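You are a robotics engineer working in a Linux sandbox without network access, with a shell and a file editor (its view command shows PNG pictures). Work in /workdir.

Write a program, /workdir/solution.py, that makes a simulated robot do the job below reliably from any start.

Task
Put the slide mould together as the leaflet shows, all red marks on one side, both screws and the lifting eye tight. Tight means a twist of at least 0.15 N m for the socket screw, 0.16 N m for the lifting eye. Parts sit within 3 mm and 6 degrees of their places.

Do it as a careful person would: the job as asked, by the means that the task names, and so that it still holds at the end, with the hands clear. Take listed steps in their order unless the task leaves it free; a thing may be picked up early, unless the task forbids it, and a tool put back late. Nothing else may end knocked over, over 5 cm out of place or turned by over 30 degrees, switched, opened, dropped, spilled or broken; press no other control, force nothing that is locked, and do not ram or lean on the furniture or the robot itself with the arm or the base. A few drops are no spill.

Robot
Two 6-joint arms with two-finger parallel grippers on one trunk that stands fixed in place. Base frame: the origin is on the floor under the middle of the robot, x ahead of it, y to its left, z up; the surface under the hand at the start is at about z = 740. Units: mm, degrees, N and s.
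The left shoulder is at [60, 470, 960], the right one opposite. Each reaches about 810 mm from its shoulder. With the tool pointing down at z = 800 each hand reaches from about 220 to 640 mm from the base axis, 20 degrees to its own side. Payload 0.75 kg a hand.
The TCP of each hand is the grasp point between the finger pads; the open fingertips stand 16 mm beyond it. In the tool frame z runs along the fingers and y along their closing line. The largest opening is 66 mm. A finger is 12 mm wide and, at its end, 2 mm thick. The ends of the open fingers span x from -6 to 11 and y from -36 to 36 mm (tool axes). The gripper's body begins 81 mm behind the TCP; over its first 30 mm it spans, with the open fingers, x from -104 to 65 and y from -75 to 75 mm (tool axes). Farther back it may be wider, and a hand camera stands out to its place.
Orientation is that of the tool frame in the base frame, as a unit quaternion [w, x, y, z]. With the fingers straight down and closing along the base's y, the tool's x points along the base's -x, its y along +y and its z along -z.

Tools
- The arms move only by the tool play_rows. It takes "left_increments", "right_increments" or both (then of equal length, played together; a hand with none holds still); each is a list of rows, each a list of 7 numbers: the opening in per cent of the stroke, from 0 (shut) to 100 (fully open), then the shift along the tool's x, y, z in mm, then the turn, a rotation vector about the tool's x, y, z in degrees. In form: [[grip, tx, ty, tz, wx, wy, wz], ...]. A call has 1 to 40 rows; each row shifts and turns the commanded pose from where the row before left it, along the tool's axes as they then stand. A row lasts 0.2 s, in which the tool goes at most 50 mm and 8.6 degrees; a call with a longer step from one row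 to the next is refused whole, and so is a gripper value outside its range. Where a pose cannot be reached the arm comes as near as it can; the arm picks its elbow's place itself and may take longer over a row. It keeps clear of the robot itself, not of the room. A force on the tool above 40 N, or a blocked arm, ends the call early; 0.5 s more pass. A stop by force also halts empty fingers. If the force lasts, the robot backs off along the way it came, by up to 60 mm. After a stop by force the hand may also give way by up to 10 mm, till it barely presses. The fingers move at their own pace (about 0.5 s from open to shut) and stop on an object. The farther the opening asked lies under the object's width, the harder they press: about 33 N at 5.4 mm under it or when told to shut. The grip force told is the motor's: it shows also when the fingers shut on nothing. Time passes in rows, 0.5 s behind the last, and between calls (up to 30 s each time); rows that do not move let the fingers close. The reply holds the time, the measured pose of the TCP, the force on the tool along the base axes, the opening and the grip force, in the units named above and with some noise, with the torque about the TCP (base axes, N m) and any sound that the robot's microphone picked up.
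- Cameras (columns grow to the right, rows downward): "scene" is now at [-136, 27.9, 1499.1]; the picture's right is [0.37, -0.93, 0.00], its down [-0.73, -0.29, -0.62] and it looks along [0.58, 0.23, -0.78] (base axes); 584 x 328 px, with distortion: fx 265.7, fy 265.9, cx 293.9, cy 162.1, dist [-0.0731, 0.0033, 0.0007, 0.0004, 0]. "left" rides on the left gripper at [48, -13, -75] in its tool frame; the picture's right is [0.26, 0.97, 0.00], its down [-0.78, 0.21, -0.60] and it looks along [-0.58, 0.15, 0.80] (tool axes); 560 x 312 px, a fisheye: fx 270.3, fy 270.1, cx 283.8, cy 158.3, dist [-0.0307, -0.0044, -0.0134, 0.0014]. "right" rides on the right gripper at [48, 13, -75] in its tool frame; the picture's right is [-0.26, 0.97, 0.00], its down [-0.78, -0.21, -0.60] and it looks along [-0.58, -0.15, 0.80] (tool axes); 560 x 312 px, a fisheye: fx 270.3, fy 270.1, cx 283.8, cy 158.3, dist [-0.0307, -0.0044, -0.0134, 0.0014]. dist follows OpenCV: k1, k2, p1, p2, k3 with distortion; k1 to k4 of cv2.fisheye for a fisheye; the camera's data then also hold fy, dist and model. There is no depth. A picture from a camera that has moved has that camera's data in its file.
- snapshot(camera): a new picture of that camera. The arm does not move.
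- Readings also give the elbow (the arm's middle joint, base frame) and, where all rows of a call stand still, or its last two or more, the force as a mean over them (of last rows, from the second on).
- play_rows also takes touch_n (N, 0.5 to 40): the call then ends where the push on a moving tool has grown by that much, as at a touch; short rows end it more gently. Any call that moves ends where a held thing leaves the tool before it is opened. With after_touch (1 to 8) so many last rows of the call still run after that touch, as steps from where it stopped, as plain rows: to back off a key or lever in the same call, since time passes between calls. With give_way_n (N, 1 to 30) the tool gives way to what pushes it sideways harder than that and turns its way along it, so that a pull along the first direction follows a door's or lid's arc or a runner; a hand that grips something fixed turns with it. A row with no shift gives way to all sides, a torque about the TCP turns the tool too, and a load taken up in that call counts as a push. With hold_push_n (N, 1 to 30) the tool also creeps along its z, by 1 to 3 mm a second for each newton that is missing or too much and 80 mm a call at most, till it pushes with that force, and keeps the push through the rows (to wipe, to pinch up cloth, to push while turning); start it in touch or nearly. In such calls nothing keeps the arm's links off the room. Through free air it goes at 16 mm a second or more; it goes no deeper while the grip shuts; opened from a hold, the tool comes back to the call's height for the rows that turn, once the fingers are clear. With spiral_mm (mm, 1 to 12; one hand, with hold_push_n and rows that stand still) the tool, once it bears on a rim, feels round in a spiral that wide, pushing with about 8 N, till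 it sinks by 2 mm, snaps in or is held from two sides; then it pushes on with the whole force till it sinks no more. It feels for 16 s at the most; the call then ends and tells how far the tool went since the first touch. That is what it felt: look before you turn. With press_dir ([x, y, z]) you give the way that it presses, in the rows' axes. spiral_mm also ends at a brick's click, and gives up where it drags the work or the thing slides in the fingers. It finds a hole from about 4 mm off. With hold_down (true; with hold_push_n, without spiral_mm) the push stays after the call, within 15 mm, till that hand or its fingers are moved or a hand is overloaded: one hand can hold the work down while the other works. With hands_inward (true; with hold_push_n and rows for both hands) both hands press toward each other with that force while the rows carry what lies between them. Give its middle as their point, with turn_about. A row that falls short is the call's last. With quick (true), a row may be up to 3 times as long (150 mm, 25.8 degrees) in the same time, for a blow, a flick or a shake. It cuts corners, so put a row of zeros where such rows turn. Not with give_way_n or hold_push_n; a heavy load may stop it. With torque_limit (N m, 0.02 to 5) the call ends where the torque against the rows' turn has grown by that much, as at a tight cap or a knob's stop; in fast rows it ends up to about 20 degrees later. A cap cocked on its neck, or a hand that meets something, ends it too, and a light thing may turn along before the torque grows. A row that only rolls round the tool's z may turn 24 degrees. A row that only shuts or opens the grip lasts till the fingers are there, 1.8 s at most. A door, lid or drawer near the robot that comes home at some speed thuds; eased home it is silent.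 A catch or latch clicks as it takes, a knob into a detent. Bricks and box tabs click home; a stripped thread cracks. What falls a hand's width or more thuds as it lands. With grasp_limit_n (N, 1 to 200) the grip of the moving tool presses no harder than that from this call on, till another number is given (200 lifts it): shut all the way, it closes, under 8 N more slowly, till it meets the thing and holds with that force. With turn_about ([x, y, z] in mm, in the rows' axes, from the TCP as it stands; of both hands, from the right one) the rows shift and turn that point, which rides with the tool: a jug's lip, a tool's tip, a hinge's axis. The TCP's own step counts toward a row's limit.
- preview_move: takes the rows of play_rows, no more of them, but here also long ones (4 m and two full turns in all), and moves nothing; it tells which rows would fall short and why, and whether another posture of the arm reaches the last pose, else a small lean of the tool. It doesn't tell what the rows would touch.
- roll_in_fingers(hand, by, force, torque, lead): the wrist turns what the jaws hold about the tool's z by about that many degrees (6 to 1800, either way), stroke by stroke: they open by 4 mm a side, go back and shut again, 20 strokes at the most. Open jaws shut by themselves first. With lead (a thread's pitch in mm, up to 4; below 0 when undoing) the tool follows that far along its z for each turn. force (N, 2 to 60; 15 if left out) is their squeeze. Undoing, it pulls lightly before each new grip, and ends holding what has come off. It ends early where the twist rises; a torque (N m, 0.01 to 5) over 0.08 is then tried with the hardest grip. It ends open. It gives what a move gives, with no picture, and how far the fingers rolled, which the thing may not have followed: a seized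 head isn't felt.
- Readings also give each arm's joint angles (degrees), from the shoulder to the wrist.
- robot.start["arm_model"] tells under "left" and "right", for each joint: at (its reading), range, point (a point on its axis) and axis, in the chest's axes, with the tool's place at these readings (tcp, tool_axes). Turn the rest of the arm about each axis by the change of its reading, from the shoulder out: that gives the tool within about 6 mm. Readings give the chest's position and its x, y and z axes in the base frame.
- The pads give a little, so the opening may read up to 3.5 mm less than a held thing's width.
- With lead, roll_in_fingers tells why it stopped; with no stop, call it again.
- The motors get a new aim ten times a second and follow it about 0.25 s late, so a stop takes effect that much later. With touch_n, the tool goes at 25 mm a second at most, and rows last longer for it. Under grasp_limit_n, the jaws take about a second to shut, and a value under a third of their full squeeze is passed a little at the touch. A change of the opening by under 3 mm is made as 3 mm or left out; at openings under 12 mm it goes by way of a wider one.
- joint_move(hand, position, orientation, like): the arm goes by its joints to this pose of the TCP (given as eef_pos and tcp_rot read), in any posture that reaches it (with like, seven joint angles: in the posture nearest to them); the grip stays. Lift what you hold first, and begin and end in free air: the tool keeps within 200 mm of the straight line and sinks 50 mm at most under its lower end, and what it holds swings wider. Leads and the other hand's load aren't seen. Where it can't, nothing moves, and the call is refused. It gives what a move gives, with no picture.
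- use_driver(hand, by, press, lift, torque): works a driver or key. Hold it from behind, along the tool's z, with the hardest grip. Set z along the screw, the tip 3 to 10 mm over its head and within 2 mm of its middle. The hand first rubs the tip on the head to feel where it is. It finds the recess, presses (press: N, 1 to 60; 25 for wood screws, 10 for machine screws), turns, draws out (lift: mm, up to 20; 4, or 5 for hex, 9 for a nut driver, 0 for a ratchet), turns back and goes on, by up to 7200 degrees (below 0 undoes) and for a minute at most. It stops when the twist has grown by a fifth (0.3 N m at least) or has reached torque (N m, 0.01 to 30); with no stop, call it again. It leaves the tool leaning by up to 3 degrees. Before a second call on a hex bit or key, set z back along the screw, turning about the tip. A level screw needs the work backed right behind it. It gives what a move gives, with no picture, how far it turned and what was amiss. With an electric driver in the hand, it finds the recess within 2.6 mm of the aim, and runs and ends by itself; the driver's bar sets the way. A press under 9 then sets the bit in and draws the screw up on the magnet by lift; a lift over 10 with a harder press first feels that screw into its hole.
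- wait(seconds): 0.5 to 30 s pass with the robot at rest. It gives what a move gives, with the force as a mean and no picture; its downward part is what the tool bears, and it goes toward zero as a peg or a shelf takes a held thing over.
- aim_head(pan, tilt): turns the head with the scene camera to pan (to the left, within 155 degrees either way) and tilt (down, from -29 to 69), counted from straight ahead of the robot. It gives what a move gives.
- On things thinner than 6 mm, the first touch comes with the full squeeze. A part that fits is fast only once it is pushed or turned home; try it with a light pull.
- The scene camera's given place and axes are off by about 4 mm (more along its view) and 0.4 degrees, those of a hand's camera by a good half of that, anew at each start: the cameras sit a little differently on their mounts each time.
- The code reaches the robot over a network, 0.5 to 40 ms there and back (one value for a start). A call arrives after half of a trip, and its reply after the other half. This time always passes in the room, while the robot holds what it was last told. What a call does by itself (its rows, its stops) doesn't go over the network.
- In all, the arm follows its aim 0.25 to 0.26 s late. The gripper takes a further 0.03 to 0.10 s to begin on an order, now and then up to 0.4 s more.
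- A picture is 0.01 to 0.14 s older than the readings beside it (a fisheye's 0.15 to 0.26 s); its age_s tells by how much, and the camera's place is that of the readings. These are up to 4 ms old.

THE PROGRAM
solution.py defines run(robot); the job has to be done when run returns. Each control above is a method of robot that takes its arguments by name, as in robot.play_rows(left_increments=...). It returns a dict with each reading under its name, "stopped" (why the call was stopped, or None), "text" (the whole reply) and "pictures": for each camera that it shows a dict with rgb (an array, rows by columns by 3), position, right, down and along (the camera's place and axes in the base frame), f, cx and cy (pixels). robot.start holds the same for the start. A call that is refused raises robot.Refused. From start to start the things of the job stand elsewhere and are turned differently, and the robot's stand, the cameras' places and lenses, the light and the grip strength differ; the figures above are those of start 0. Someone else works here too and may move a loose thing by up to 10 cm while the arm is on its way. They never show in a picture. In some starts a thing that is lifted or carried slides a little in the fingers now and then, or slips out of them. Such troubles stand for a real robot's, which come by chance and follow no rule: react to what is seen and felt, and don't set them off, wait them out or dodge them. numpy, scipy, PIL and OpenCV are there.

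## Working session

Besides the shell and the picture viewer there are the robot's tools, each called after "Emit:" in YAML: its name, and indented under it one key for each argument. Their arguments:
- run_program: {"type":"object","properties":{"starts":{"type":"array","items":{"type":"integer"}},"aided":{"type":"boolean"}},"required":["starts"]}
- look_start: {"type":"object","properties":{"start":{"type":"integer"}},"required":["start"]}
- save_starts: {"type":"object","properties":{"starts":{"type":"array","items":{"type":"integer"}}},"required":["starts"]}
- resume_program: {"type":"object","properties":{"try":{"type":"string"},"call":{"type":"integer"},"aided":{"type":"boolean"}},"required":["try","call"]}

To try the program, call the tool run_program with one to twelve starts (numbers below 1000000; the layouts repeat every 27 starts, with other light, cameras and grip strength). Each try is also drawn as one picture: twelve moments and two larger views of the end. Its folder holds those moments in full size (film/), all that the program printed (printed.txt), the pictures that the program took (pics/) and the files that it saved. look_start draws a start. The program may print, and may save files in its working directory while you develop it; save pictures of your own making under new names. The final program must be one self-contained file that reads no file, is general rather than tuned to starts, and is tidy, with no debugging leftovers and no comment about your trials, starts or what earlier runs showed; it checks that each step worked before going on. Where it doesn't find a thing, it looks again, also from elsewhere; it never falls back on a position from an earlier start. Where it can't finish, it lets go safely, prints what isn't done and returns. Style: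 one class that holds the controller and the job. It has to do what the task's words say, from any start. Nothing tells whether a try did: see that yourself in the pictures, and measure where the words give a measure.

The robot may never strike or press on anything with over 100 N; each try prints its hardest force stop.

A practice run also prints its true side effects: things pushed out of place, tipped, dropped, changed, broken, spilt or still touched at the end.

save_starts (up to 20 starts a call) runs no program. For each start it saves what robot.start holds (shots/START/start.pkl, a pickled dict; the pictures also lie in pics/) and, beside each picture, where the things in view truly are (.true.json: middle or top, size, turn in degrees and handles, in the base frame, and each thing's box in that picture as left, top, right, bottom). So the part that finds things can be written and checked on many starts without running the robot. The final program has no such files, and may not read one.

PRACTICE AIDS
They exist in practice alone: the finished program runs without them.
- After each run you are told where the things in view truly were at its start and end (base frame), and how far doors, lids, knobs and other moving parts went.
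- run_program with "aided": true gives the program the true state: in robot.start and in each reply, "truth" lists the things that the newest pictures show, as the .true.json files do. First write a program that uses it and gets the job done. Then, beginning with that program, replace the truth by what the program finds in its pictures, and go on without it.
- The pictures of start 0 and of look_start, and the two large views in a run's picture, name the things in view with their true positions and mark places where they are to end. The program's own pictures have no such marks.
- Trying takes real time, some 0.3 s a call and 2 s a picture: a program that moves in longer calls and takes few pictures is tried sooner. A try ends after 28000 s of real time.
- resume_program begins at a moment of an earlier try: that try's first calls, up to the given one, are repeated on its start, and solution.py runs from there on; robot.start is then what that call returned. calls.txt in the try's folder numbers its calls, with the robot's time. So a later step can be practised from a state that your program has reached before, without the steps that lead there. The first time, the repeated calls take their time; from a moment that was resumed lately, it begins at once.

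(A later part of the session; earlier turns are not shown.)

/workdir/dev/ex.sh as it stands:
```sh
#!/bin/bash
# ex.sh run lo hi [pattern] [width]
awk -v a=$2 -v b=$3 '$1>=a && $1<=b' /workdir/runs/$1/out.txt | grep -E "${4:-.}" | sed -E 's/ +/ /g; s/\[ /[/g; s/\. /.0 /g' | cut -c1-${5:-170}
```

View /workdir/v/a.png

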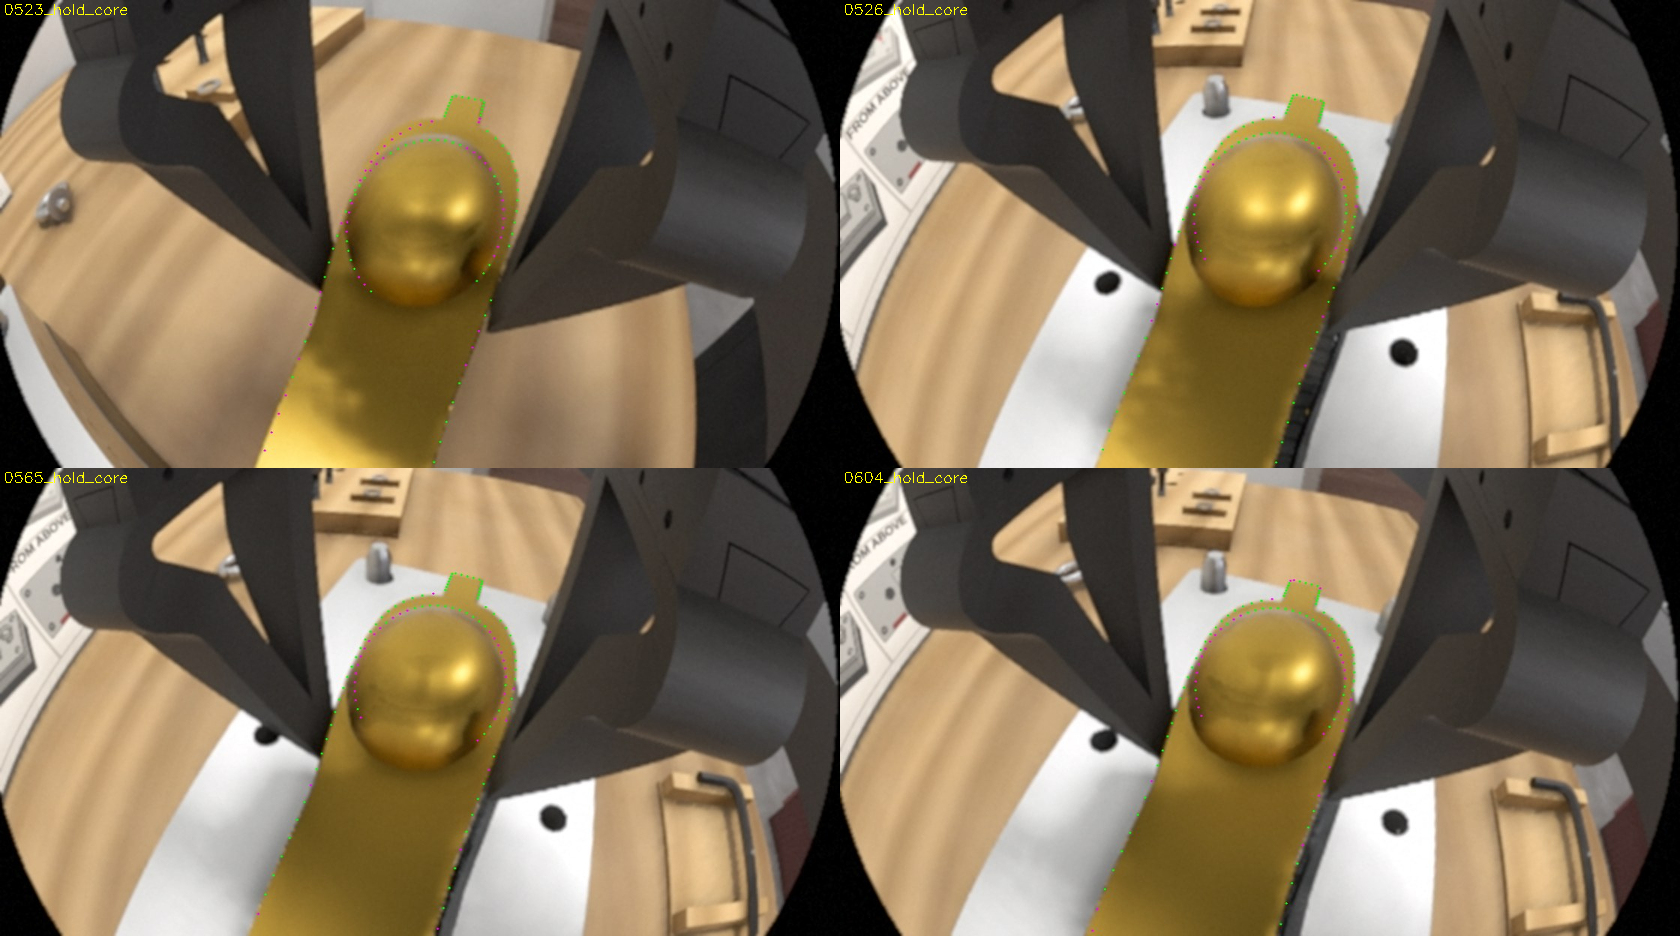

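```bash
cd /workdir; bash dev/ex.sh 053_start174 785 835 . 220 | grep -v "scene camera"; echo; grep -n -E "TROUBLE|ROUTE|DONE|NOTHOME" runs/053_start181/out.txt | tail -14 | cut -c1-150
```

```text
791 under base 0.63 427 [0.04 -0.01 0.45 0.11 -0.07 -0.07] dT [3.6 6.9] yaw 0 tilt 0 foot 0(0)
791 seated washer 0.71 [36] [0.58 -0.96 0.0 0.0 0.0 0.0 ] dT [6.6 5.1] yaw 0 tilt 0 foot 63(63)
791 lies [1.03 0.53 0.0 0.0 0.0 90.0 ]
791 DONE washer 0.00 dT [6.6 5.1] yaw 0 tilt 0 foot 63(63) [-2.73 -1.92]
793 ROUTE t=1355 washer right grasp 8 cost 24.0 lean 18->18 [536.0 -51.0 770.] -> [345.0 35.0 740.] table
796 track rack 0.31 285 [-0.89 2.78 -0.9 0.02 -0.05 3.04] dT [15.1 6.3] yaw -2 tilt 0 foot 0(0)
796 guesses rack hand (583,-122 -80 e35 c46) (573,-20 82 e20 c35) (540,-32 120 e13 c33) dT [6.0 8.] yaw 2 tilt 0 foot 0(1)
799 track rack 0.46 265 [-1.13 -1.92 -0.63 0.02 -0.09 4.08] dT [10.4 6.4] yaw -1 tilt 0 foot 0(0)
799 guesses rack hand (514,-237 -82 e13 c43) (506,-178 95 e10 c42) (506,-182 -78 e11 c37) dT [-63.2 -107.9] yaw 0 tilt 0 foot 0(0)
799 TROUBLE the rack is not where it was
801 guesses rack scene (585,-123 -83 e71 c26) (293,-254 -3 e17 c39) (327,-254 -3 e17 c35) (217,-328 -86 e17 c34) T?
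801 ROUTE t=1372 washer right grasp 7 cost 22.8 lean 12->12 [525.0 -55.0 770.] -> [315.0 5.0 740.] table
804 track rack 0.62 283 [-0.1 2.4 0.14 0.02 -0.15 1.23] dT [9.8 6.8] yaw 0 tilt 0 foot 0(0)
804 guesses rack hand (582,-122 -79 e35 c36) (550,-81 142 e11 c36) (581,-40 19 e12 c32) (593,-124 -84 e28 c-3) dT [4.9 7.8] yaw 3 tilt 0 foot 0(1)
804 sight washer 0.27 [36] [-0.02 0.34 0.0 0.0 0.0 0.0 ] dT [4.6 5.2] yaw 0 tilt 0 foot 30(30)
807 under rack 0.67 248 [-0.12 0.26 -0.12 0.03 -0.16 -0.05] dT [10.0 7.] yaw 0 tilt 0 foot 0(0)
807 seated washer 0.85 [36] [0.35 0.93 6.22 0.03 -0.16 -0.05] dT [5.2 4.9] yaw 0 tilt 0 foot 30(36)
807 lies [0.62 0.62 6.57 0.0 0.0 0.0 ] True
811 track rack 0.62 238 [0.16 -0.06 -0.28 0.04 -0.2 0.05] dT [10.0 6.8] yaw 0 tilt 0 foot 0(0)
811 sight washer 0.67 [36] [0.06 -0.18 0.0 0.0 0.0 0.0 ] dT [4.9 4.5] yaw 0 tilt 0 foot 30(36)
812 at grasp [-0.99 -1.44 -1.4 ]
813 shut 0.00 of 16
814 TROUBLE the fingers did not close on the washer as they should
817 ROUTE t=1396 washer right grasp 3 cost 21.8 lean 12->12 [527.0 -56.0 777.] -> [285.0 -25.0 740.] table
820 track rack 0.68 135 [-0.15 -0.69 -0.34 0.01 -0.13 -0.01] dT [9.3 6.9] yaw 0 tilt 0 foot 0(0)
820 sight washer 0.23 [36] [-0.09 -0.24 0.0 0.0 0.0 0.0 ] dT [4.0 3.7] yaw 0 tilt 0 foot 30(36)
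823 under rack 0.84 99 [0.1 -0.39 -0.51 -0.01 -0.12 -0.04] dT [8.9 6.7] yaw 0 tilt 0 foot 0(0)
823 seated washer 0.24 [36] [-0.02 -0.61 -0.79 -0.01 -0.12 -0.04] dT [3.6 3.5] yaw 0 tilt 0 foot 30(35)
823 lies [-0.01 -0.29 -0.14 0.0 0.0 0.0 ] True
827 under rack 0.68 225 [0.91 -1.04 0.85 0.23 -0.16 -0.41] dT [8.3 5.8] yaw 0 tilt 0 foot 0(0)
827 seated washer 0.16 [22] [0.47 -0.73 5.34 0.23 -0.16 -0.41] dT [3.6 3.0 ] yaw 0 tilt 0 foot 30(41)
827 lies [0.04 -0.06 4.9 0.0 0.0 0.0 ] True
827 TROUBLE the washer is not where it was
830 under rack 0.77 359 [0.43 -1.86 0.71 0.22 -0.14 -0.44] dT [7.4 6.2] yaw 0 tilt 0 foot 0(0)
830 seated washer 0.24 [36] [-0.16 -1.37 -1.23 0.22 -0.14 -0.44] dT [2.9 3.6] yaw 0 tilt 0 foot 30(35)
830 lies [-0.11 0.05 -1.56 0.0 0.0 0.0 ] True
833 under rack 0.66 268 [0.6 -1.51 0.87 0.23 -0.04 -0.34] dT [7.8 6.0 ] yaw 0 tilt 0 foot 0(0)
833 seated washer 0.13 [36] [0.34 -1.19 6.45 0.23 -0.04 -0.34] dT [3.1 3.1] yaw 0 tilt 0 foot 30(43)
833 lies [0.07 0.05 5.83 0.0 0.0 0.0 ] True
835 newcomers []

458:826 ROUTE t=1406 washer left grasp 16 cost 17.3 lean 6->6 [272. -71. 740.] -> [521.  98. 803.] seat
473:858 DONE washer -0.00 dT [ 6.1 -6.5] yaw 0 tilt 0 foot 63(62) [-0.97 -0.13]
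474:860 ROUTE t=1452 washer right grasp 5 cost 120.3 lean 0->0 [ 507. -121.  770.] -> [380. -85. 740.] table
485:883 ROUTE t=1485 washer left grasp 19 cost 111.1 lean 24->24 [379. -86. 740.] -> [613.  86. 803.] seat
501:919 DONE washer 0.00 dT [ 6.1 -6.4] yaw 0 tilt 0 foot 63(63) [0.83 0.21]
502:921 ROUTE t=1545 screw right grasp 6 cost 17.6 lean 6->6 [ 560. -171.  744.] -> [ 300. -100.  740.] table
511:939 ROUTE t=1572 screw left grasp 7 cost 10.2 lean 12->12 [ 301. -100.  740.] -> [522.  98. 764.] seat
515:942 DONE washer -0.00 dT [ 4.2 -6.3] yaw 0 tilt 0 foot 63(62) [-0.94  2.77]
633:1166 DONE screw 0.00 dT [ 6.1 -5.2] yaw 0 tilt 0 foot 20(19) [-0.27  0.72]
634:1168 ROUTE t=2079 screw right grasp 7 cost 33.9 lean 12->12 [ 559. -121.  744.] -> [390. -85. 740.] table
643:1187 ROUTE t=2107 screw left grasp 9 cost 24.6 lean 24->24 [391. -83. 740.] -> [613.  86. 764.] seat
647:1191 DONE washer 0.00 dT [ 7.1 -6.3] yaw 0 tilt 0 foot 63(63) [0.73 0.13]
745:1566 NOTHOME screw 0.52 dT [ 6.4 -5.9] yaw 0 tilt 0 foot 21(20) [0.29 0.04]
812:1985 NOTHOME screw 0.56 dT [ 6.4 -5.7] yaw 0 tilt 0 foot 21(20) [ 0.23 -0.05]
```

```bash
cd /workdir; cp -r src old/src17; wc -l src/*.py
```

```text
   204 src/a_geom.py
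   174 src/b_shapes.py
   338 src/c_vision.py
   212 src/d_arm.py
   562 src/e_plan.py
  1607 src/f_job.py
  3097 total
```

```bash
cd /workdir; cat src/f_job.py | sed -n 1,620p
```

```text
# ---------------------------------------------------------------- the job

TABLE_AREA = (170, 760, -440, 660)
TABLE_MIDDLE = np.array([380, 120, TABLE])
NUDGE = 125.0
TRIES = 20
SEARCHES = 4
RISKY = 45.0
OUT_OF_REACH = 'out of reach'
PITCH = 1.25
SLIPS = ([(0, 0, 0, 0, 4), (0, 0, 0, 0, 9), (7, 0, 0, 0, 6), (-7, 0, 0, 0, 6), (0, 0, 0, -5, 4), (0, 0, 0, 5, 4),
          (0, 5, 0, 0, 6), (0, -5, 0, 0, 6), (0, 0, 0, -10, 4), (0, 0, 0, 11, 4), (0, 0, 7, 0, 5), (0, 0, -7, 0, 5)]
         + [(pitch, 0, 0, 0, 6) for pitch in (15, -15, 26, -26)])
WASHER_SLIPS = [(0, 0, aside, 0, 2) for aside in (0, 2.5, -2.5, 5, -5, 7.5, -7.5)]
PECKS = [(0, 0), (0, 0), (1.4, 0), (-1.4, 0), (0, 1.4), (0, -1.4), (1.8, 1.8), (-1.8, -1.8), (1.8, -1.8), (-1.8, 1.8)]
LEANINGS = [frame(5 * Z, turn(turn(Z * way) @ X * angle)) @ frame(-5 * Z) for angle in (7, 13) for way in range(0, 360, 45)]
ROCKING = [(ahead, aside, 0) for aside in (0, 1.5, -1.5, 3, -3) for ahead in (3.5, -3.5)]
REVERSED = flat(0, 0, 0, 180)
RUN_UP = np.array([0.45, 0.7, 0.7, 0.9, 0.9, 0.9])
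SURVEY = {'left': [('base', 0, 0), ('base', 0, -70), ('base', 0, 70), ('top plate', 0, 0), ('cavity plate', -15, 0),
                   ('top plate', 15, 60)],
          'right': [('rack', 0, 0), ('rack', 0, 70), ('rack', -15, -70), ('core', -10, 0), ('base', 20, 0),
                    ('base', 20, 60)]}


def new_thing(name, on=None, place=None):
    """It stands at place on another thing, or on the table; pose is None while it is held or lost.

    goal is the seat that it is meant for. A lost part was last seen or felt at the pose last, and may have dropped into one of its homes.
    felt: it has just been felt to go into its seat. stuck: it is in its seat, but not as it should be.
    unsure: it may be the other way up than noted."""
    return Record(name=name, kind=KINDS[name], shape=SHAPES[name], pose=None, on=on, place=place, seat=None, last=None,
                  goal=None, homes=[], tried=[], searches=0, turned=0.0, felt=False, stuck=False, unsure=False, done=False)


def square(point, half):
    return point[0] - half, point[0] + half, point[1] - half, point[1] + half


def coloured(view, kind, pose):
    """Tells whether a picture lacks grey where a yellow or red part would be."""
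    grey = sample(view, view.colours['grey'], carry(pose, kind.marks[0][0][2])[None]).mean()
    return kind.colour not in ('yellow', 'red') or grey < 0.6


def marked(view, kind, pose):
    """How much red a picture shows where a plate's mark would be."""
    return sample(view, view.colours['red'], carry(pose, kind.marks[0][2][2])[None]).mean()


def credible(kind, guess, colour):
    """Tells whether a guess shows enough of a thing's colour, or else fits its edges beyond doubt."""
    return guess.colour > colour or guess.score > (0.57 if kind.name == 'eye' else 0.67) and not kind.name.endswith('plug')


def propped(thing, pose):
    """Tells whether a large thing at a pose would be off the table, with no level place under it."""
    height = pose[2, 3] - TABLE
    return thing.kind.large and thing.on is None and height > (4 if angle_between(pose[:3, 2], Z) > 1.5 else 8)


def middle_of(thing, pose=None):
    return carry(thing.pose if pose is None else pose, thing.kind.middle)


def clear_way(tool):
    """Straight up, or as nearly so as fingers can go that stand on either side of something tilted."""
    across = tool[:3, 1] * (abs(tool[2, 1]) > 0.17)
    return unit(Z - across * across[2])


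def flipped(kind, pose):
    return pose @ frame(2 * kind.middle, turn(180 * Y))


def slant_of(kind, arm, hold):
    """The angle between the axis of a held part and the line to the hand's camera."""
    return angle_between(arm.mount[:3, 3] - carry(hold, kind.middle), hold[:3, 2])


class MouldJob:
    """Works the robot's arms and cameras, and puts the slide mould together with them."""

    def __init__(self, robot):
        self.robot, self.now = robot, robot.start
        self.arms = [new_arm('left', 1), new_arm('right', -1)]
        self.things = [new_thing(name) for name in ('base', 'top plate', 'cavity plate', 'core', 'rack', 'insert', 'bush', 'eye',
                                                    'key rest')]
        self.base, self.rack = self.thing('base'), self.thing('rack')
        self.things += [new_thing(name, self.rack, frame(place)) for name, place in RACKED]
        self.wall = np.zeros((len(MAP_X), len(MAP_Y)))
        self.offside = self.clutter = self.wall > 0
        self.area, self.scene, self.before, self.calibrated, self.ready = TABLE_AREA, None, None, False, False

    # ------------------------------------------------------------ readings and moves

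    def call(self, tool, **options):
        reply = getattr(self.robot, tool)(**options)
        if 'time_s' in reply:
            self.now = reply
        self.record(tool, options, reply)  #D
        return reply

    def reading(self, arm, name):
        return self.now[f'{arm.name}_{name}']

    def told_pose(self, arm):
        return pose_of(self.reading(arm, 'eef_pos'), self.reading(arm, 'tcp_rot'))

    def joints(self, arm):
        """The joint angles as read; the tool's pose tells them more finely than their own readings."""
        joints, spare = solve(arm.told, self.told_pose(arm))
        return joints if spare > 0.5 else np.delete(self.reading(arm, 'joint angles'), 2)

    def tool(self, arm):
        """Where the tool truly is."""
        return pose_at(arm, self.joints(arm) + arm.zeros)

    def move_joints(self, arm, aim):
        """Takes the command straight to joint angles. Gives why it was stopped, or None."""
        pose = pose_at(arm.told, aim)
        position, orientation = pose[:3, 3].round(1), np.roll(Rotation.from_matrix(pose[:3, :3]).as_quat(), 1).round(3)
        stop = self.call('joint_move', hand=arm.name, position=position.tolist(), orientation=orientation.tolist(),
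                         like=np.insert(aim, 2, 0).tolist())['stopped']
        arm.aim, arm.command = None if stop else aim, pose_of(position, orientation)
        return stop

    def sync(self, arm):
        """Sets the command, which is no longer known after a stop, to a pose at which the arm stays where it is."""
        joints, arm.aim = self.joints(arm), None
        try:
            self.move_joints(arm, joints - lag_at(arm, joints, np.zeros(6)))
        except self.robot.Refused:
            arm.aim = None
            self.log('  sync refused')  #D
        if arm.aim is None:
            arm.aim, arm.command = self.joints(arm), self.told_pose(arm)

    def after_stop(self, arm, stop):
        for other in self.arms:
            other.aim = None
        self.sync(arm)
        if arm.part and 'left the tool' in str(stop):
            self.miss(arm)

    def steer(self, arm, aim):
        """Takes the command a short way by the joints, which is more exact than by rows."""
        try:
            stop = self.move_joints(arm, aim)
        except self.robot.Refused:
            self.log('  steer refused')  #D
            self.play(arm, [aim])
        else:
            if stop:
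                self.after_stop(arm, stop)

    def play(self, arm, aims=(), still=0, **options):
        """Takes the command through joint angles, then holds it for some rows. Gives why it was stopped, or None.

        The robot rounds rows to tenths, so each row makes up for the rounding of the one before."""
        if arm.aim is None:
            self.sync(arm)
        steps = []
        for joints in aims:
            start, end = arm.command, pose_at(arm.told, joints)
            step = step_between(start, end)
            count = int(max(np.linalg.norm(step[:3]) / 48, np.linalg.norm(step[3:]) / 8.3)) + 1
            for index in range(count):
                steps.append(step_between(arm.command, between(start, end, (index + 1) / count)).round(1).tolist())
                arm.command = moved(arm.command, np.array(steps[-1]))
        rows = [[100 * arm.opening / STROKE, *step] for step in steps + [[0] * 6] * still]
        aim, arm.aim = [arm.aim, *aims][-1], None
        for first in range(0, len(rows), 40):
            reply = self.call('play_rows', **{f'{arm.name}_increments': rows[first:first + 40]}, **options)
            stop = reply['stopped'] or (OUT_OF_REACH if OUT_OF_REACH in reply['text'] else None)
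            if stop or 'hold_push_n' in options:
                self.after_stop(arm, stop)
                return stop
        arm.aim = aim
        return None

    def ahead_of_lag(self, arm, path):
        """The commands that take the arm through true joint angles, and how far each joint runs one way at the end."""
        if arm.aim is None:
            self.sync(arm)
        here = self.joints(arm)
        lag, run, aims = here - arm.aim, np.zeros(6), []
        for joints in path - arm.zeros:
            change = joints - here
            run = np.where(change * run >= 0, run + change, change)
            lag = lag + (lag_at(arm, joints, change) - lag) * (1 - np.exp(-np.abs(change) / 0.2))
            aims.append(joints - lag)
            here = joints
        return aims, run

    def glide(self, arm, path, free=True, **options):
        """Takes the arm through true joint angles. In free air it learns its lag, and must get there."""
        goal = pose_at(arm, path[-1])
        if arm.load and arm.load.mass > 0.5:
            eased = spare_shoulder(arm, self.joints(arm) + arm.zeros, path)
            gaps = [clearance(arm, self.room(), np.array([pose_at(arm, joints) for joints in way]), bulk(arm)) for way in (path, eased)]
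            if free and (gaps[1] < np.minimum(0, gaps[0] - 6)).any():
                raise RuntimeError(f'the {arm.part.name} is too heavy to be carried there')
            path = eased
        aims, run = self.ahead_of_lag(arm, path)
        arm.parked = False
        stop = self.play(arm, aims, **options)
        self.note_lag(arm, path[-1] - arm.zeros, run, free and not stop)  #D
        if free and stop and (stop != OUT_OF_REACH or np.linalg.norm((self.tool(arm) - goal)[:3, 3]) > 12):
            raise RuntimeError(f'the {arm.name} arm did not get there: {stop}')
        if free and not stop:
            learn_lag(arm, path[-1] - arm.zeros, run, self.joints(arm) - arm.aim)
        return stop

    def sink(self, arm, level, lag=None):
        """Goes on straight down to a level, with the lag that the joints have had on the way down, or have now."""
        start, lag = self.tool(arm), self.joints(arm) - arm.aim if lag is None else lag
        self.steer(arm, joint_path(arm, [raised(start, level - start[2, 3])])[0] - arm.zeros - lag)

    def line(self, arm, pose, step=15, **options):
        return self.glide(arm, joint_path(arm, straight(arm, self.tool(arm), pose, step)), **options)

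    def rise(self, arm, height, way=Z):
        """Goes straight up, slowly at first."""
        start = self.tool(arm)
        self.line(arm, shifted(start, 10 * way), 4, free=False)
        self.line(arm, shifted(start, height * way), 8)

    def travel(self, arm, pose):
        """Takes the tool to a pose, over all that stands in its way, with the other arm parked."""
        for other in self.arms:
            if other is not arm:
                self.park(other)
        self.glide(arm, way_to(arm, self.room(), self.tool(arm), pose))

    def park(self, arm):
        if not arm.parked:
            self.glide(arm, way_to(arm, self.room(), self.tool(arm), arm.park))
            arm.parked = True

    def grip(self, arm, opening):
        """Moves the fingers, and gives the opening that they come to."""
        arm.opening = opening
        for _ in range(3):
            if not self.play(arm, still=3):
                break
        return self.reading(arm, 'opening')

    def pinch(self, arm):
        """Shuts the fingers while their tips press lightly on what a thin part lies on."""
        rows = [[100 * arm.opening / STROKE] + [0] * 6] * 6 + [[0] * 7] * 5
        self.call('play_rows', **{f'{arm.name}_increments': rows}, hold_push_n=6, press_dir=self.down(arm))
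        arm.aim = None
        return self.grip(arm, 0)

    def down(self, arm):
        """Straight down, in the tool's axes."""
        return (-self.told_pose(arm)[2, :3]).tolist()

    def seek(self, arm, force):
        """Feels for a hole in a spiral, pressing straight down."""
        self.play(arm, still=10, hold_push_n=force, spiral_mm=4, press_dir=self.down(arm))

    # ------------------------------------------------------------ what stands where

    def thing(self, name):
        return next(thing for thing in self.things if thing.name == name)

    def riders(self, thing):
        return [other for other in self.things if other.on is thing]

    def standing(self, but=None):
        """The things whose places are known, leaving out one and what it carries."""
        return [thing for thing in self.things
                if thing.pose is not None and (but is None or (thing is not but and thing.on is not but))]

    def room(self, but=None, besides=()):
        return new_room([*self.standing(but), *besides], self.wall, self.clutter, self.area[3] - 70)

    def settle(self, thing, pose):
        """Notes where a thing is, and with it all that it carries. None: its place isn't known."""
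        if pose is not None and thing.kind.large and thing.on is None and not (self.ready and propped(thing, pose)):
            pose = flat(*pose[:2, 3], TABLE, yaw_of(pose))
        thing.pose = pose
        for rider in self.riders(thing):
            rider.pose = None if pose is None else pose @ rider.place

    def lodge(self, part, home):
        """Notes that a part stands at a place on another thing."""
        part.on, part.place, part.seat = home.on, home.place, home.seat
        self.settle(part, home.on.pose @ home.place)

    def uproot(self, thing):
        """Notes that a thing is no longer where it was."""
        thing.last = thing.pose
        thing.homes = [Record(on=thing.on, place=thing.place, seat=thing.seat)] if thing.on else []
        thing.on = thing.seat = None
        self.settle(thing, None)

    def miss(self, arm):
        """Notes that the held part has gone."""
        part, arm.part, arm.load = arm.part, None, None
        part.last = self.tool(arm) @ arm.hold
        raise RuntimeError(f'the {part.name} slipped out of the fingers')

    # ------------------------------------------------------------ looking

    def look(self, arm):
        """A picture from a hand's camera. The first ones tell, by the fingers, how the camera is mounted."""
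        self.call('wait', seconds=0.5)
        view = new_view(self.call('snapshot', camera=arm.name)['pictures'][arm.name])
        arm.opening_read = self.reading(arm, 'opening')
        if len(arm.mounts) < 6 and not arm.part:
            told = view.pose = inverse(self.told_pose(arm)) @ view.pose
            fingers = new_body(finger_shape(arm.opening_read), np.eye(4))
            found = fit(view, [fingers], told, (2, 2, 3.5, 0.25, 0.25, 0.25), 6)
< truncated lines 317-397 >
...st])
        for rider in riders if thing is self.rack else []:
            for colour, weight, points in rider.kind.marks[0]:
                points = carry(rider.place, points)
                share = {'pin': 0.05, 'washer': 0.1, 'screw': 0.2}.get(rider.name, 0.25)
                marks.append((colour, weight * share, points[points[:, 2] > 22][:10]))
        return [mark for mark in marks if len(mark[2])]

    def hidden(self, places):
        """Tells which places lie behind the leaflets."""
        return self.wall[cells_of(places)] > 25

    def grounds(self, thing, area):
        """The level places within an area on which a thing may lie: the table and, if it gets carried, the large things."""
        grounds = [new_ground(area, self.standing(thing), blind=self.hidden,
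                              allowed=lambda places: (self.wall[cells_of(places)] == 0)
                              & (thing.kind.large | (places[..., 0] < 270) | ~self.offside[cells_of(places)]))]
        large = [other for other in self.standing(thing) if other.kind.decks and thing.kind.grasps and self.calibrated]
        tops = cv2.morphologyEx(heights_of(large, self.wall), cv2.MORPH_CLOSE, disc(70 if thing.kind.large else 0))
        for other, deck in [(other, deck) for other in large for deck in other.kind.decks]:
            floor, points = other.pose[2, 3] + deck, carry(other.pose, other.kind.points)
            low, high = np.maximum(points.min(0)[:2], area[::2]), np.minimum(points.max(0)[:2], area[1::2])
            if (low < high).all() and (np.abs(tops - floor) < 1).any():
                others = [body for body in self.standing(thing)
                          if body is not other and carry(body.pose, body.kind.crown)[2] > floor + 1]
                carrier = None if other.name == 'key rest' else other.on or other
                grounds.append(new_ground((low[0], high[0], low[1], high[1]), others, floor, carrier,
                                          lambda places: np.abs(tops[cells_of(places)] - places[..., 2]) < 1))
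        return grounds

    def guesses(self, view, thing, area, count=3):
        """Where, within an area, a picture may show a thing; the likeliest first.

        They are found by colour, by edges in a close picture, and from where the thing last was."""
        kind, found, grounds = thing.kind, [], self.grounds(thing, area)
        close = view.fisheye and bool(kind.grasps) and not kind.name.endswith('plate')
        bare = wiped(view, self.standing(thing)) if close else view
        for index, rest in enumerate(kind.rests + kind.perches):
            size, marks = np.ptp(carry(rest, kind.points), axis=0), self.marks(thing, index)
            turns = [0] if kind.round and abs(rest[2, 2]) > 0.9 else range(0, 360, 5 if size[:2].max() > 55 else 15)
            pitch = 3 if kind.large else 1.25 if view.fisheye else 2
            perched = index >= len(kind.rests)
            for ground in grounds[perched:]:
                poses = [] if perched else spot(view, marks, ground, turns, pitch, 2 if ground.on else count)
                if close and size[2] < 30 or kind.grasps and size[2] < 31 and not ground.on:
                    poses += scan(bare, kind.shape, rest, ground, turns, 0.8 * pitch, 2 if ground.on else 4)
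                if perched:
                    poses = [spins[colour_scores(view, marks, ground, spins).argmax()] for spins in (spins_of(pose, 4) for pose in poses)]
                if kind.large and thing.last is not None and not ground.on:
                    poses.append(flat(*thing.last[:2, 3], TABLE, yaw_of(thing.last)))
                for pose in poses:
                    guess = self.measure(view if thing.name == 'eye' else bare, thing, pose @ rest, 2.5 * pitch)
                    guess.colour = colour_scores(view, marks, ground, np.array([pose, guess.pose @ inverse(rest)])) @ (0.3, 0.7)
                    guess.on = ground.on
                    if thing.name == 'washer' and ground.on is self.base:
                        guess.colour = kind.plain + 0.01
                    found.append(guess)
        if kind.large and kind.grasps and thing.last is not None:
            found += self.proppings(bare, thing, area if view.fisheye else square(thing.last[:3, 3], 120))
        found.sort(key=lambda guess: -guess.score * (2 if view.fisheye else 1) - guess.colour)
        self.note_guesses(view, thing, found)  #D
        return found

    def proppings(self, view, thing, area):
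        """Where, within an area, a picture may show a large part that has fallen partly onto other things."""
        kind, others = thing.kind, self.standing(thing)
        tops, marks, found = new_room(others, self.wall, self.clutter).near, kind.marks[0], []

        def colours(poses):
            shown = [(kind.colour, 0.35, marks[0][2]), ('wood', -0.5, marks[0][2])] + marks[2:3]
            return (colour_scores(view, shown, new_ground(area, blind=self.hidden), poses)
                    + 0.65 * colour_scores(view, marks[:2], new_ground(area, others, blind=self.hidden), poses))

        places = grid(np.arange(*area[:2], 8), np.arange(*area[2:], 8), 0).reshape(-1, 3)
        poses = np.repeat([flat(0, 0, 0, yaw_of(thing.last) + yaw) for yaw in range(-60, 61, 6)], len(places), 0)
        poses[:, :3, 3] = np.tile(places, (21, 1))
        poses[:, 2, 3] = (TABLE + tops[cells_of(spread_over(poses, kind.underside[::3]))].max(1)) / 2
        poses = np.array([thing.last, *poses[poses[:, 2, 3] > TABLE + 2]])
        poses = np.array([come_to_rest(tops, kind, pose) for pose in poses[np.argsort(-colours(poses))[:250]]])
        while len(poses) and len(found) < 8:
            start = poses[colours(poses).argmax()]
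            poses = poses[np.abs(spread_over(poses, kind.points) - carry(start, kind.points)).max((1, 2)) > 14]
            guess = self.measure(view, thing, self.measure(view, thing, start, 10, (8, 8, 8, 6, 6, 6)).pose, 4, (4,) * 6)
            guess.colour, guess.on = colours(guess.pose[None])[0], None
            found.append(guess)
        for guess in sorted(found, key=lambda guess: -2 * guess.score - guess.colour)[:2]:
            guess.pose, guess.score = self.polish(view, thing, guess.pose, guess.score)
            guess.colour = colours(guess.pose[None])[0]
        return [guess for guess in found if guess.pose[2, 3] > TABLE + 4]

    def polish(self, view, thing, pose, score):
        """Fits a large part from slightly other tilts and distances, for as long as that improves the fit."""
        middle = frame(thing.kind.middle)
        while 0.28 < score < 0.8:
            ray = unit(view.pose[:3, 3] - middle_of(thing, pose))
            starts = [pose @ middle @ frame(axes=turn(angle * axis)) @ inverse(middle) for axis in (1.6 * X, Y, Z) for angle in (-6, 6)]
            starts += [shifted(pose, length * way) for way in (ray, Z, pose[:3, 0]) for length in (-12, 12)]
            found = max((self.measure(view, thing, start, 6, (7, 7, 7, 6, 6, 6)) for start in starts), key=lambda found: found.score)
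            if found.score < score + 0.02:
                break
            pose, score = found.pose, found.score
        return pose, score

    def adopt(self, thing, guess):
        """Notes that a thing lies where a guess has it."""
        thing.on, thing.place = guess.on, guess.on and inverse(guess.on.pose) @ guess.pose
        self.settle(thing, guess.pose)

    def track(self, view, thing, widely=True):
        """Tells whether a picture shows a thing at its known place or, widely, as far off as someone may have moved it."""
        found = self.measure(view, thing, thing.pose, 5)
        if thing.name.endswith('plate') and marked(view, thing.kind, found.pose @ REVERSED) > marked(view, thing.kind, found.pose) + 0.5:
            found = self.measure(view, thing, found.pose @ REVERSED, 5)
        found.on = None
        self.note_fit('track', view, thing, found)  #D
        if found.score < (0.56 if thing.name in ('eye', 'base') else 0.65) and widely:
            for guess in self.guesses(view, thing, square(thing.pose[:3, 3], NUDGE)):
                likely = thing.kind.grasps and not thing.name.endswith('plate') or guess.pose[:3, 0] @ thing.pose[:3, 0] > 0.5
                if likely and guess.score > found.score + 0.05 and credible(thing.kind, guess, thing.kind.plain / 2):
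                    found = guess
        if thing.kind.symmetric and found.pose[:3, 2] @ thing.pose[:3, 2] < -0.5:
            found.pose = flipped(thing.kind, found.pose)
        if found.score > thing.kind.sure:
            self.adopt(thing, found)
        return found.score > thing.kind.sure

    def keep_up_with(self, view, arm, thing):
        """Tracks a thing in a close picture, and else in one from farther off. Tells whether the close one did."""
        if self.track(view, thing):
            return True
        if not self.track(self.look_over([arm], thing, middle_of(thing), 300), thing):
            self.uproot(thing)
            raise RuntimeError(f'the {thing.name} is not where it was')
        return False

    def leanings(self, view, part, rack):
        """Fits for a screw that leans in its wide hole, with the rack at a pose."""
        if part.name != 'screw' or part.on is not self.rack or part.place[2, 3] > 10:
            return []
        hole = min((place for name, place in RACKED if name == 'screw'), key=lambda place: abs(place[0] - part.place[0, 3]))
        return [self.measure(view, part, rack @ frame(hole) @ leaning, 3, (1, 1, 0, 3, 3, 0)) for leaning in LEANINGS]

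    def sight(self, view, part):
        """Tells whether a picture shows a part on the thing that carries it, and notes just where."""
        found = self.measure(view, part, part.pose, 3, (2, 2, 0, 0, 0, 0 if part.kind.round and part.pose[2, 2] > 0.9 else 6))
        if found.score < 0.55:
            found = max([found] + self.leanings(view, part, part.on.pose), key=lambda other: other.score + 0.1 * (other is found))
        self.note_fit('sight', view, part, found)  #D
        seen = found.score > (0.55 if part.name == 'washer' and part.on is self.base else 0.35)
        if seen:
            part.pose, part.place = found.pose, inverse(part.on.pose) @ found.pose
        return seen

    def pose_under(self, view, part):
        """Where a picture shows the thing that carries a part, whatever has become of the part."""
        carrier, part.on = part.on, None
        found = self.measure(view, carrier, carrier.pose, 3)
        part.on = carrier
        self.note_fit('under', view, carrier, found)  #D
        return found.pose if found.score > 0.45 else carrier.pose

    def inspect(self, part):
        """Looks how a part lies at its noted place on the base or the rack; tells whether it is there."""
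        kind, carrier, seat = part.kind, part.on, part.seat
        if part.name == 'washer' and carrier is self.base:
            return self.make_out(part)
        nominal = seat.place @ flat(0, 0, 0, yaw_of(part.place) * seat.spins) if seat else part.place
        spread = (0.7, 0.7, 4, 0, 0, 0) if kind.round else (2, 2, 4, 2, 2, 2) if kind.large else (0.7, 0.7, 4, 1, 1, 15)
        starts = [frame(height * Z) for height in (np.arange(-seat.thread, seat.entry + 5, 4.5) if seat else [0, 4])]
        starts += [frame((4 * way, 0, 3.3), turn(-2.2 * way * Y)) for way in (-1, 1) if kind.large]
        starts += [start @ flat(0, 0, 0, yaw) for start in starts for yaw in range(30, 180, 30) if part.name == 'eye']
        point = carry(part.pose, kind.crown)

        def offers(arm, again):
            tool = self.tool(arm)
            close = [moved(tool, (*back, 0, 0, 0)) for back in ((0, 0, 0), (0, 0, -30), (40, 0, -40), (90, 0, -60))]
            far = viewpoints(arm, point, 240 if kind.large else 180, (0, -20, 20, 40), (80, -80) if again else (0, 80, -80))
            return far if again or np.linalg.norm(tool[:3, 3] - point) > 130 else close + far

        for again in (False, True):
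            view = self.look_at(self.arms, lambda arm: offers(arm, again), [part])
            under = self.pose_under(view, part)
            pose = under @ nominal
            fits = [self.measure(view, part, pose @ start, 2.5, spread) for start in starts]
            if max(found.score for found in fits) < 0.5:
                fits += self.leanings(view, part, under)
            found = max(fits, key=lambda found: found.score - 0.003 * abs((found.pose - under @ part.place)[2, 3]))
            self.note_fit('seated', view, part, found)  #D
            self.log('  lies', step_between(pose, found.pose), coloured(view, kind, found.pose))  #D
            sure = found.score > (0.45 if part.name == 'pin' else kind.sure - 0.05)
            if sure and coloured(view, kind, found.pose) and (found.pose - pose)[2, 3] > -4 - 5 * (not kind.large):
                part.place = inverse(under) @ found.pose
                self.settle(carrier, under)
                return True
        return False

    def make_out(self, washer):
        """Looks for a washer round its noted place on the bright top plate, and else all over that; tells whether it is there.

        It shows only from aside, and not against the glare, so that it may take several sides."""
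        point, rays = washer.pose[:3, 3], []
        asides = [aside for aside in grid(*[np.arange(-15, 15.1, 2.5)] * 2, 0).reshape(-1, 3) if np.linalg.norm(aside) < 16]

        def offers(arm):
            tools = viewpoints(arm, point, 160, (15, 25, 35, 5, -15, -30, 45), (0, 80, -80, 150, -150, 40))
            return [tool for tool in tools for ray in [carry(tool, arm.mount[:3, 3]) - point]
                    if 35 < angle_between(ray, Z) < 52 + 6 * len(rays) and all(angle_between(ray, other) > 30 for other in rays)]

        while len(rays) < 4:
            try:
                view = self.look_at(self.arms, offers, [washer])
            except RuntimeError:
                break
            rays.append(view.pose[:3, 3] - point)
            self.settle(self.base, self.pose_under(view, washer))
            tops = heights_of([body for body in self.standing(washer) if body.kind.large], self.wall)
            starts = [shifted(washer.pose, aside) for aside in asides]
            starts = [start for start in starts if np.mean(np.abs(tops[cells_of(carry(start, washer.kind.rim))] - start[2, 3]) < 2) > 0.6]
            fits = [self.measure(view, washer, start, 1.2, (1.5, 1.5, 0, 0, 0, 0)) for start in starts]
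            for found in fits:
                found.merit = found.score + 0.05 * washer.searches * (np.linalg.norm(found.pose[:3, 3] - point) < 4)
                found.merit -= 0.004 * np.linalg.norm((found.pose - washer.pose)[:3, 3]) + (found.seen[0] < 22)
            if max((found.merit for found in fits), default=0) < 0.52 and len(washer.tried) < 4:
                fits = [guess for guess in self.guesses(view, washer, square(point, 130)) if guess.on is self.base]
```

```bash
cd /workdir; sed -n 316,398p src/f_job.py
```

```text
            found = fit(view, [fingers], told, (2, 2, 3.5, 0.25, 0.25, 0.25), 6)
            arm.mounts.append((found.score, step_between(found.pose, told)))
            best = max(score for score, _ in arm.mounts)
            arm.mount = moved(told, np.median([step for score, step in arm.mounts if score > best - 0.08], 0))
            self.log('mount', arm.name, found.score, arm.mounts[-1][1])  #D
        arm.view = view
        self.note_view(arm, view)  #D
        return aimed(arm, self.tool(arm), arm.opening_read)

    def look_at(self, arms, tools_of, bodies):
        """Looks at some bodies from the first safe pose, among those offered for each arm, that shows them well."""
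        room, offers = self.room(), []
        for arm in arms:
            points = bulk(arm)
            for rank, tool in enumerate(tools_of(arm)):
                tool = within_reach(arm, tool)
                cost = posture_costs(arm, tool)
                if np.isfinite(cost) and clearance(arm, room, tool[None], points)[0] > (8 if self.calibrated else 40):
                    view = aimed(arm, tool, max(arm.opening, arm.opening_read if arm.part else 0))
                    others = self.near(bodies[0].pose[:3, 3]) + [body for body in bodies if not hasattr(body, 'kind')]
                    shown = sum(len(visible(view, body, others)) for body in bodies)
                    offers.append((shown, rank + 0.3 * cost + arm.parked, arm, tool))
        if not offers:
            raise RuntimeError('there is no place from which to look')
        most = max(offer[0] for offer in offers)
        _, _, arm, tool = min((offer for offer in offers if offer[0] >= 0.7 * most), key=lambda offer: offer[1])
        self.travel(arm, tool)
        return self.look(arm)

    def look_over(self, arms, body, point, distance, rolls=(0, 80, -80)):
        """Looks at a body from well above it."""
        return self.look_at(arms, lambda arm: viewpoints(arm, point, distance, (0, -20, 20, 40, 55), rolls), [body])

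    def near(self, point, but=None):
        return [thing for thing in self.standing(but)
                if np.linalg.norm(thing.pose[:2, 3] - point[:2]) < (300 if thing.kind.large else 150)]

    def measure(self, view, thing, pose, doubt, spread=None):
        """Fits a thing, with all that it carries, to a picture, starting from a pose."""
        kind, lying = thing.kind, spread is None and not thing.kind.large
        if lying:
            grazing = ramp(angle_between(view.pose[:3, 3] - pose[:3, 3], Z), 50, 70)
            spread = (5, 5, 2 * grazing, 0, 0, 0 if kind.round and abs(pose[2, 2]) > 0.9 else 10)
        elif spread is None and not view.fisheye:
            spread = (5, 5, 0 if self.calibrated else 5, 0, 0, 4)
        elif spread is None and self.ready and propped(thing, pose):
            spread = (6, 6, 5, 4, 4, 4)
        elif spread is None:
            spread = (5, 5, 1.5, 0.3, 0.3, 3) if self.calibrated else (12, 12, 12, 4, 4, 4)
        riders = [new_body(rider.shape, pose @ rider.place) for rider in self.riders(thing)]
        origin = frame(middle_of(thing, pose))
        others = self.near(origin[:3, 3], thing)
        found = fit(view, [new_body(kind.shape, pose)] + riders, origin, spread, doubt, others)
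        if thing.name == 'eye' and pose[2, 2] < 0.7:
            tinted = fit(view, [new_body(SHAPES['grey of the eye'], pose)], origin, spread, doubt, others, True)
            found = tinted if tinted.score > found.score - 0.15 else found
        found.pose = found.pose @ inverse(origin) @ pose
        if lying:
            found.pose[2, 3] = pose[2, 3]
        if thing.name == 'pin' and abs(pose[2, 2]) < 0.1:
            self.align(view, thing, found, others)
        return found

    def align(self, view, pin, found, others):
        """Weighs in, for a pin that lies on its side and so shows but faint edges, how the shine along it fits."""
        rest, steps = pin.kind.rests[1], grid((0, -1.5, 1.5, -3, 3), np.arange(-8, 8.1), 0).reshape(-1, 3)
        middle = middle_of(pin, found.pose)
        poses = flat(*middle[:2], middle[2] - 6, heading(found.pose[:3, 2]) + 90) @ np.array([frame(step + 1.5 * Y) for step in steps])
        shines = colour_scores(view, pin.kind.marks[1], new_ground(square(middle, 1), others, middle[2] - 6), poses)
        endwise = abs(unit(view.pose[:3, 3] - middle) @ found.pose[:3, 2])
        best = np.argmax(shines - np.abs(steps) @ (0.06, 0.006 + 0.03 * ramp(endwise, 0.5, 0.8), 0))
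        found.pose, found.score = poses[best] @ rest, (found.score + shines[best]) / 2 * ramp(found.score, 0, 0.3)

    def marks(self, thing, rest):
        """The colours by which a thing shows: on the rack, those of its parts; on the base, those of its highest plate."""
        riders = self.riders(thing)
        plates = [rider for rider in riders if rider.name.endswith('plate')]
        if plates:
            plate = max(plates, key=lambda rider: rider.place[2, 3])
            return [(colour, weight, points if colour == 'any' else carry(plate.place, points))
                    for colour, weight, points in plate.kind.marks[0]]
        marks = list(thing.kind.marks[rest])
        for rider in riders if thing is self.rack else []:
```

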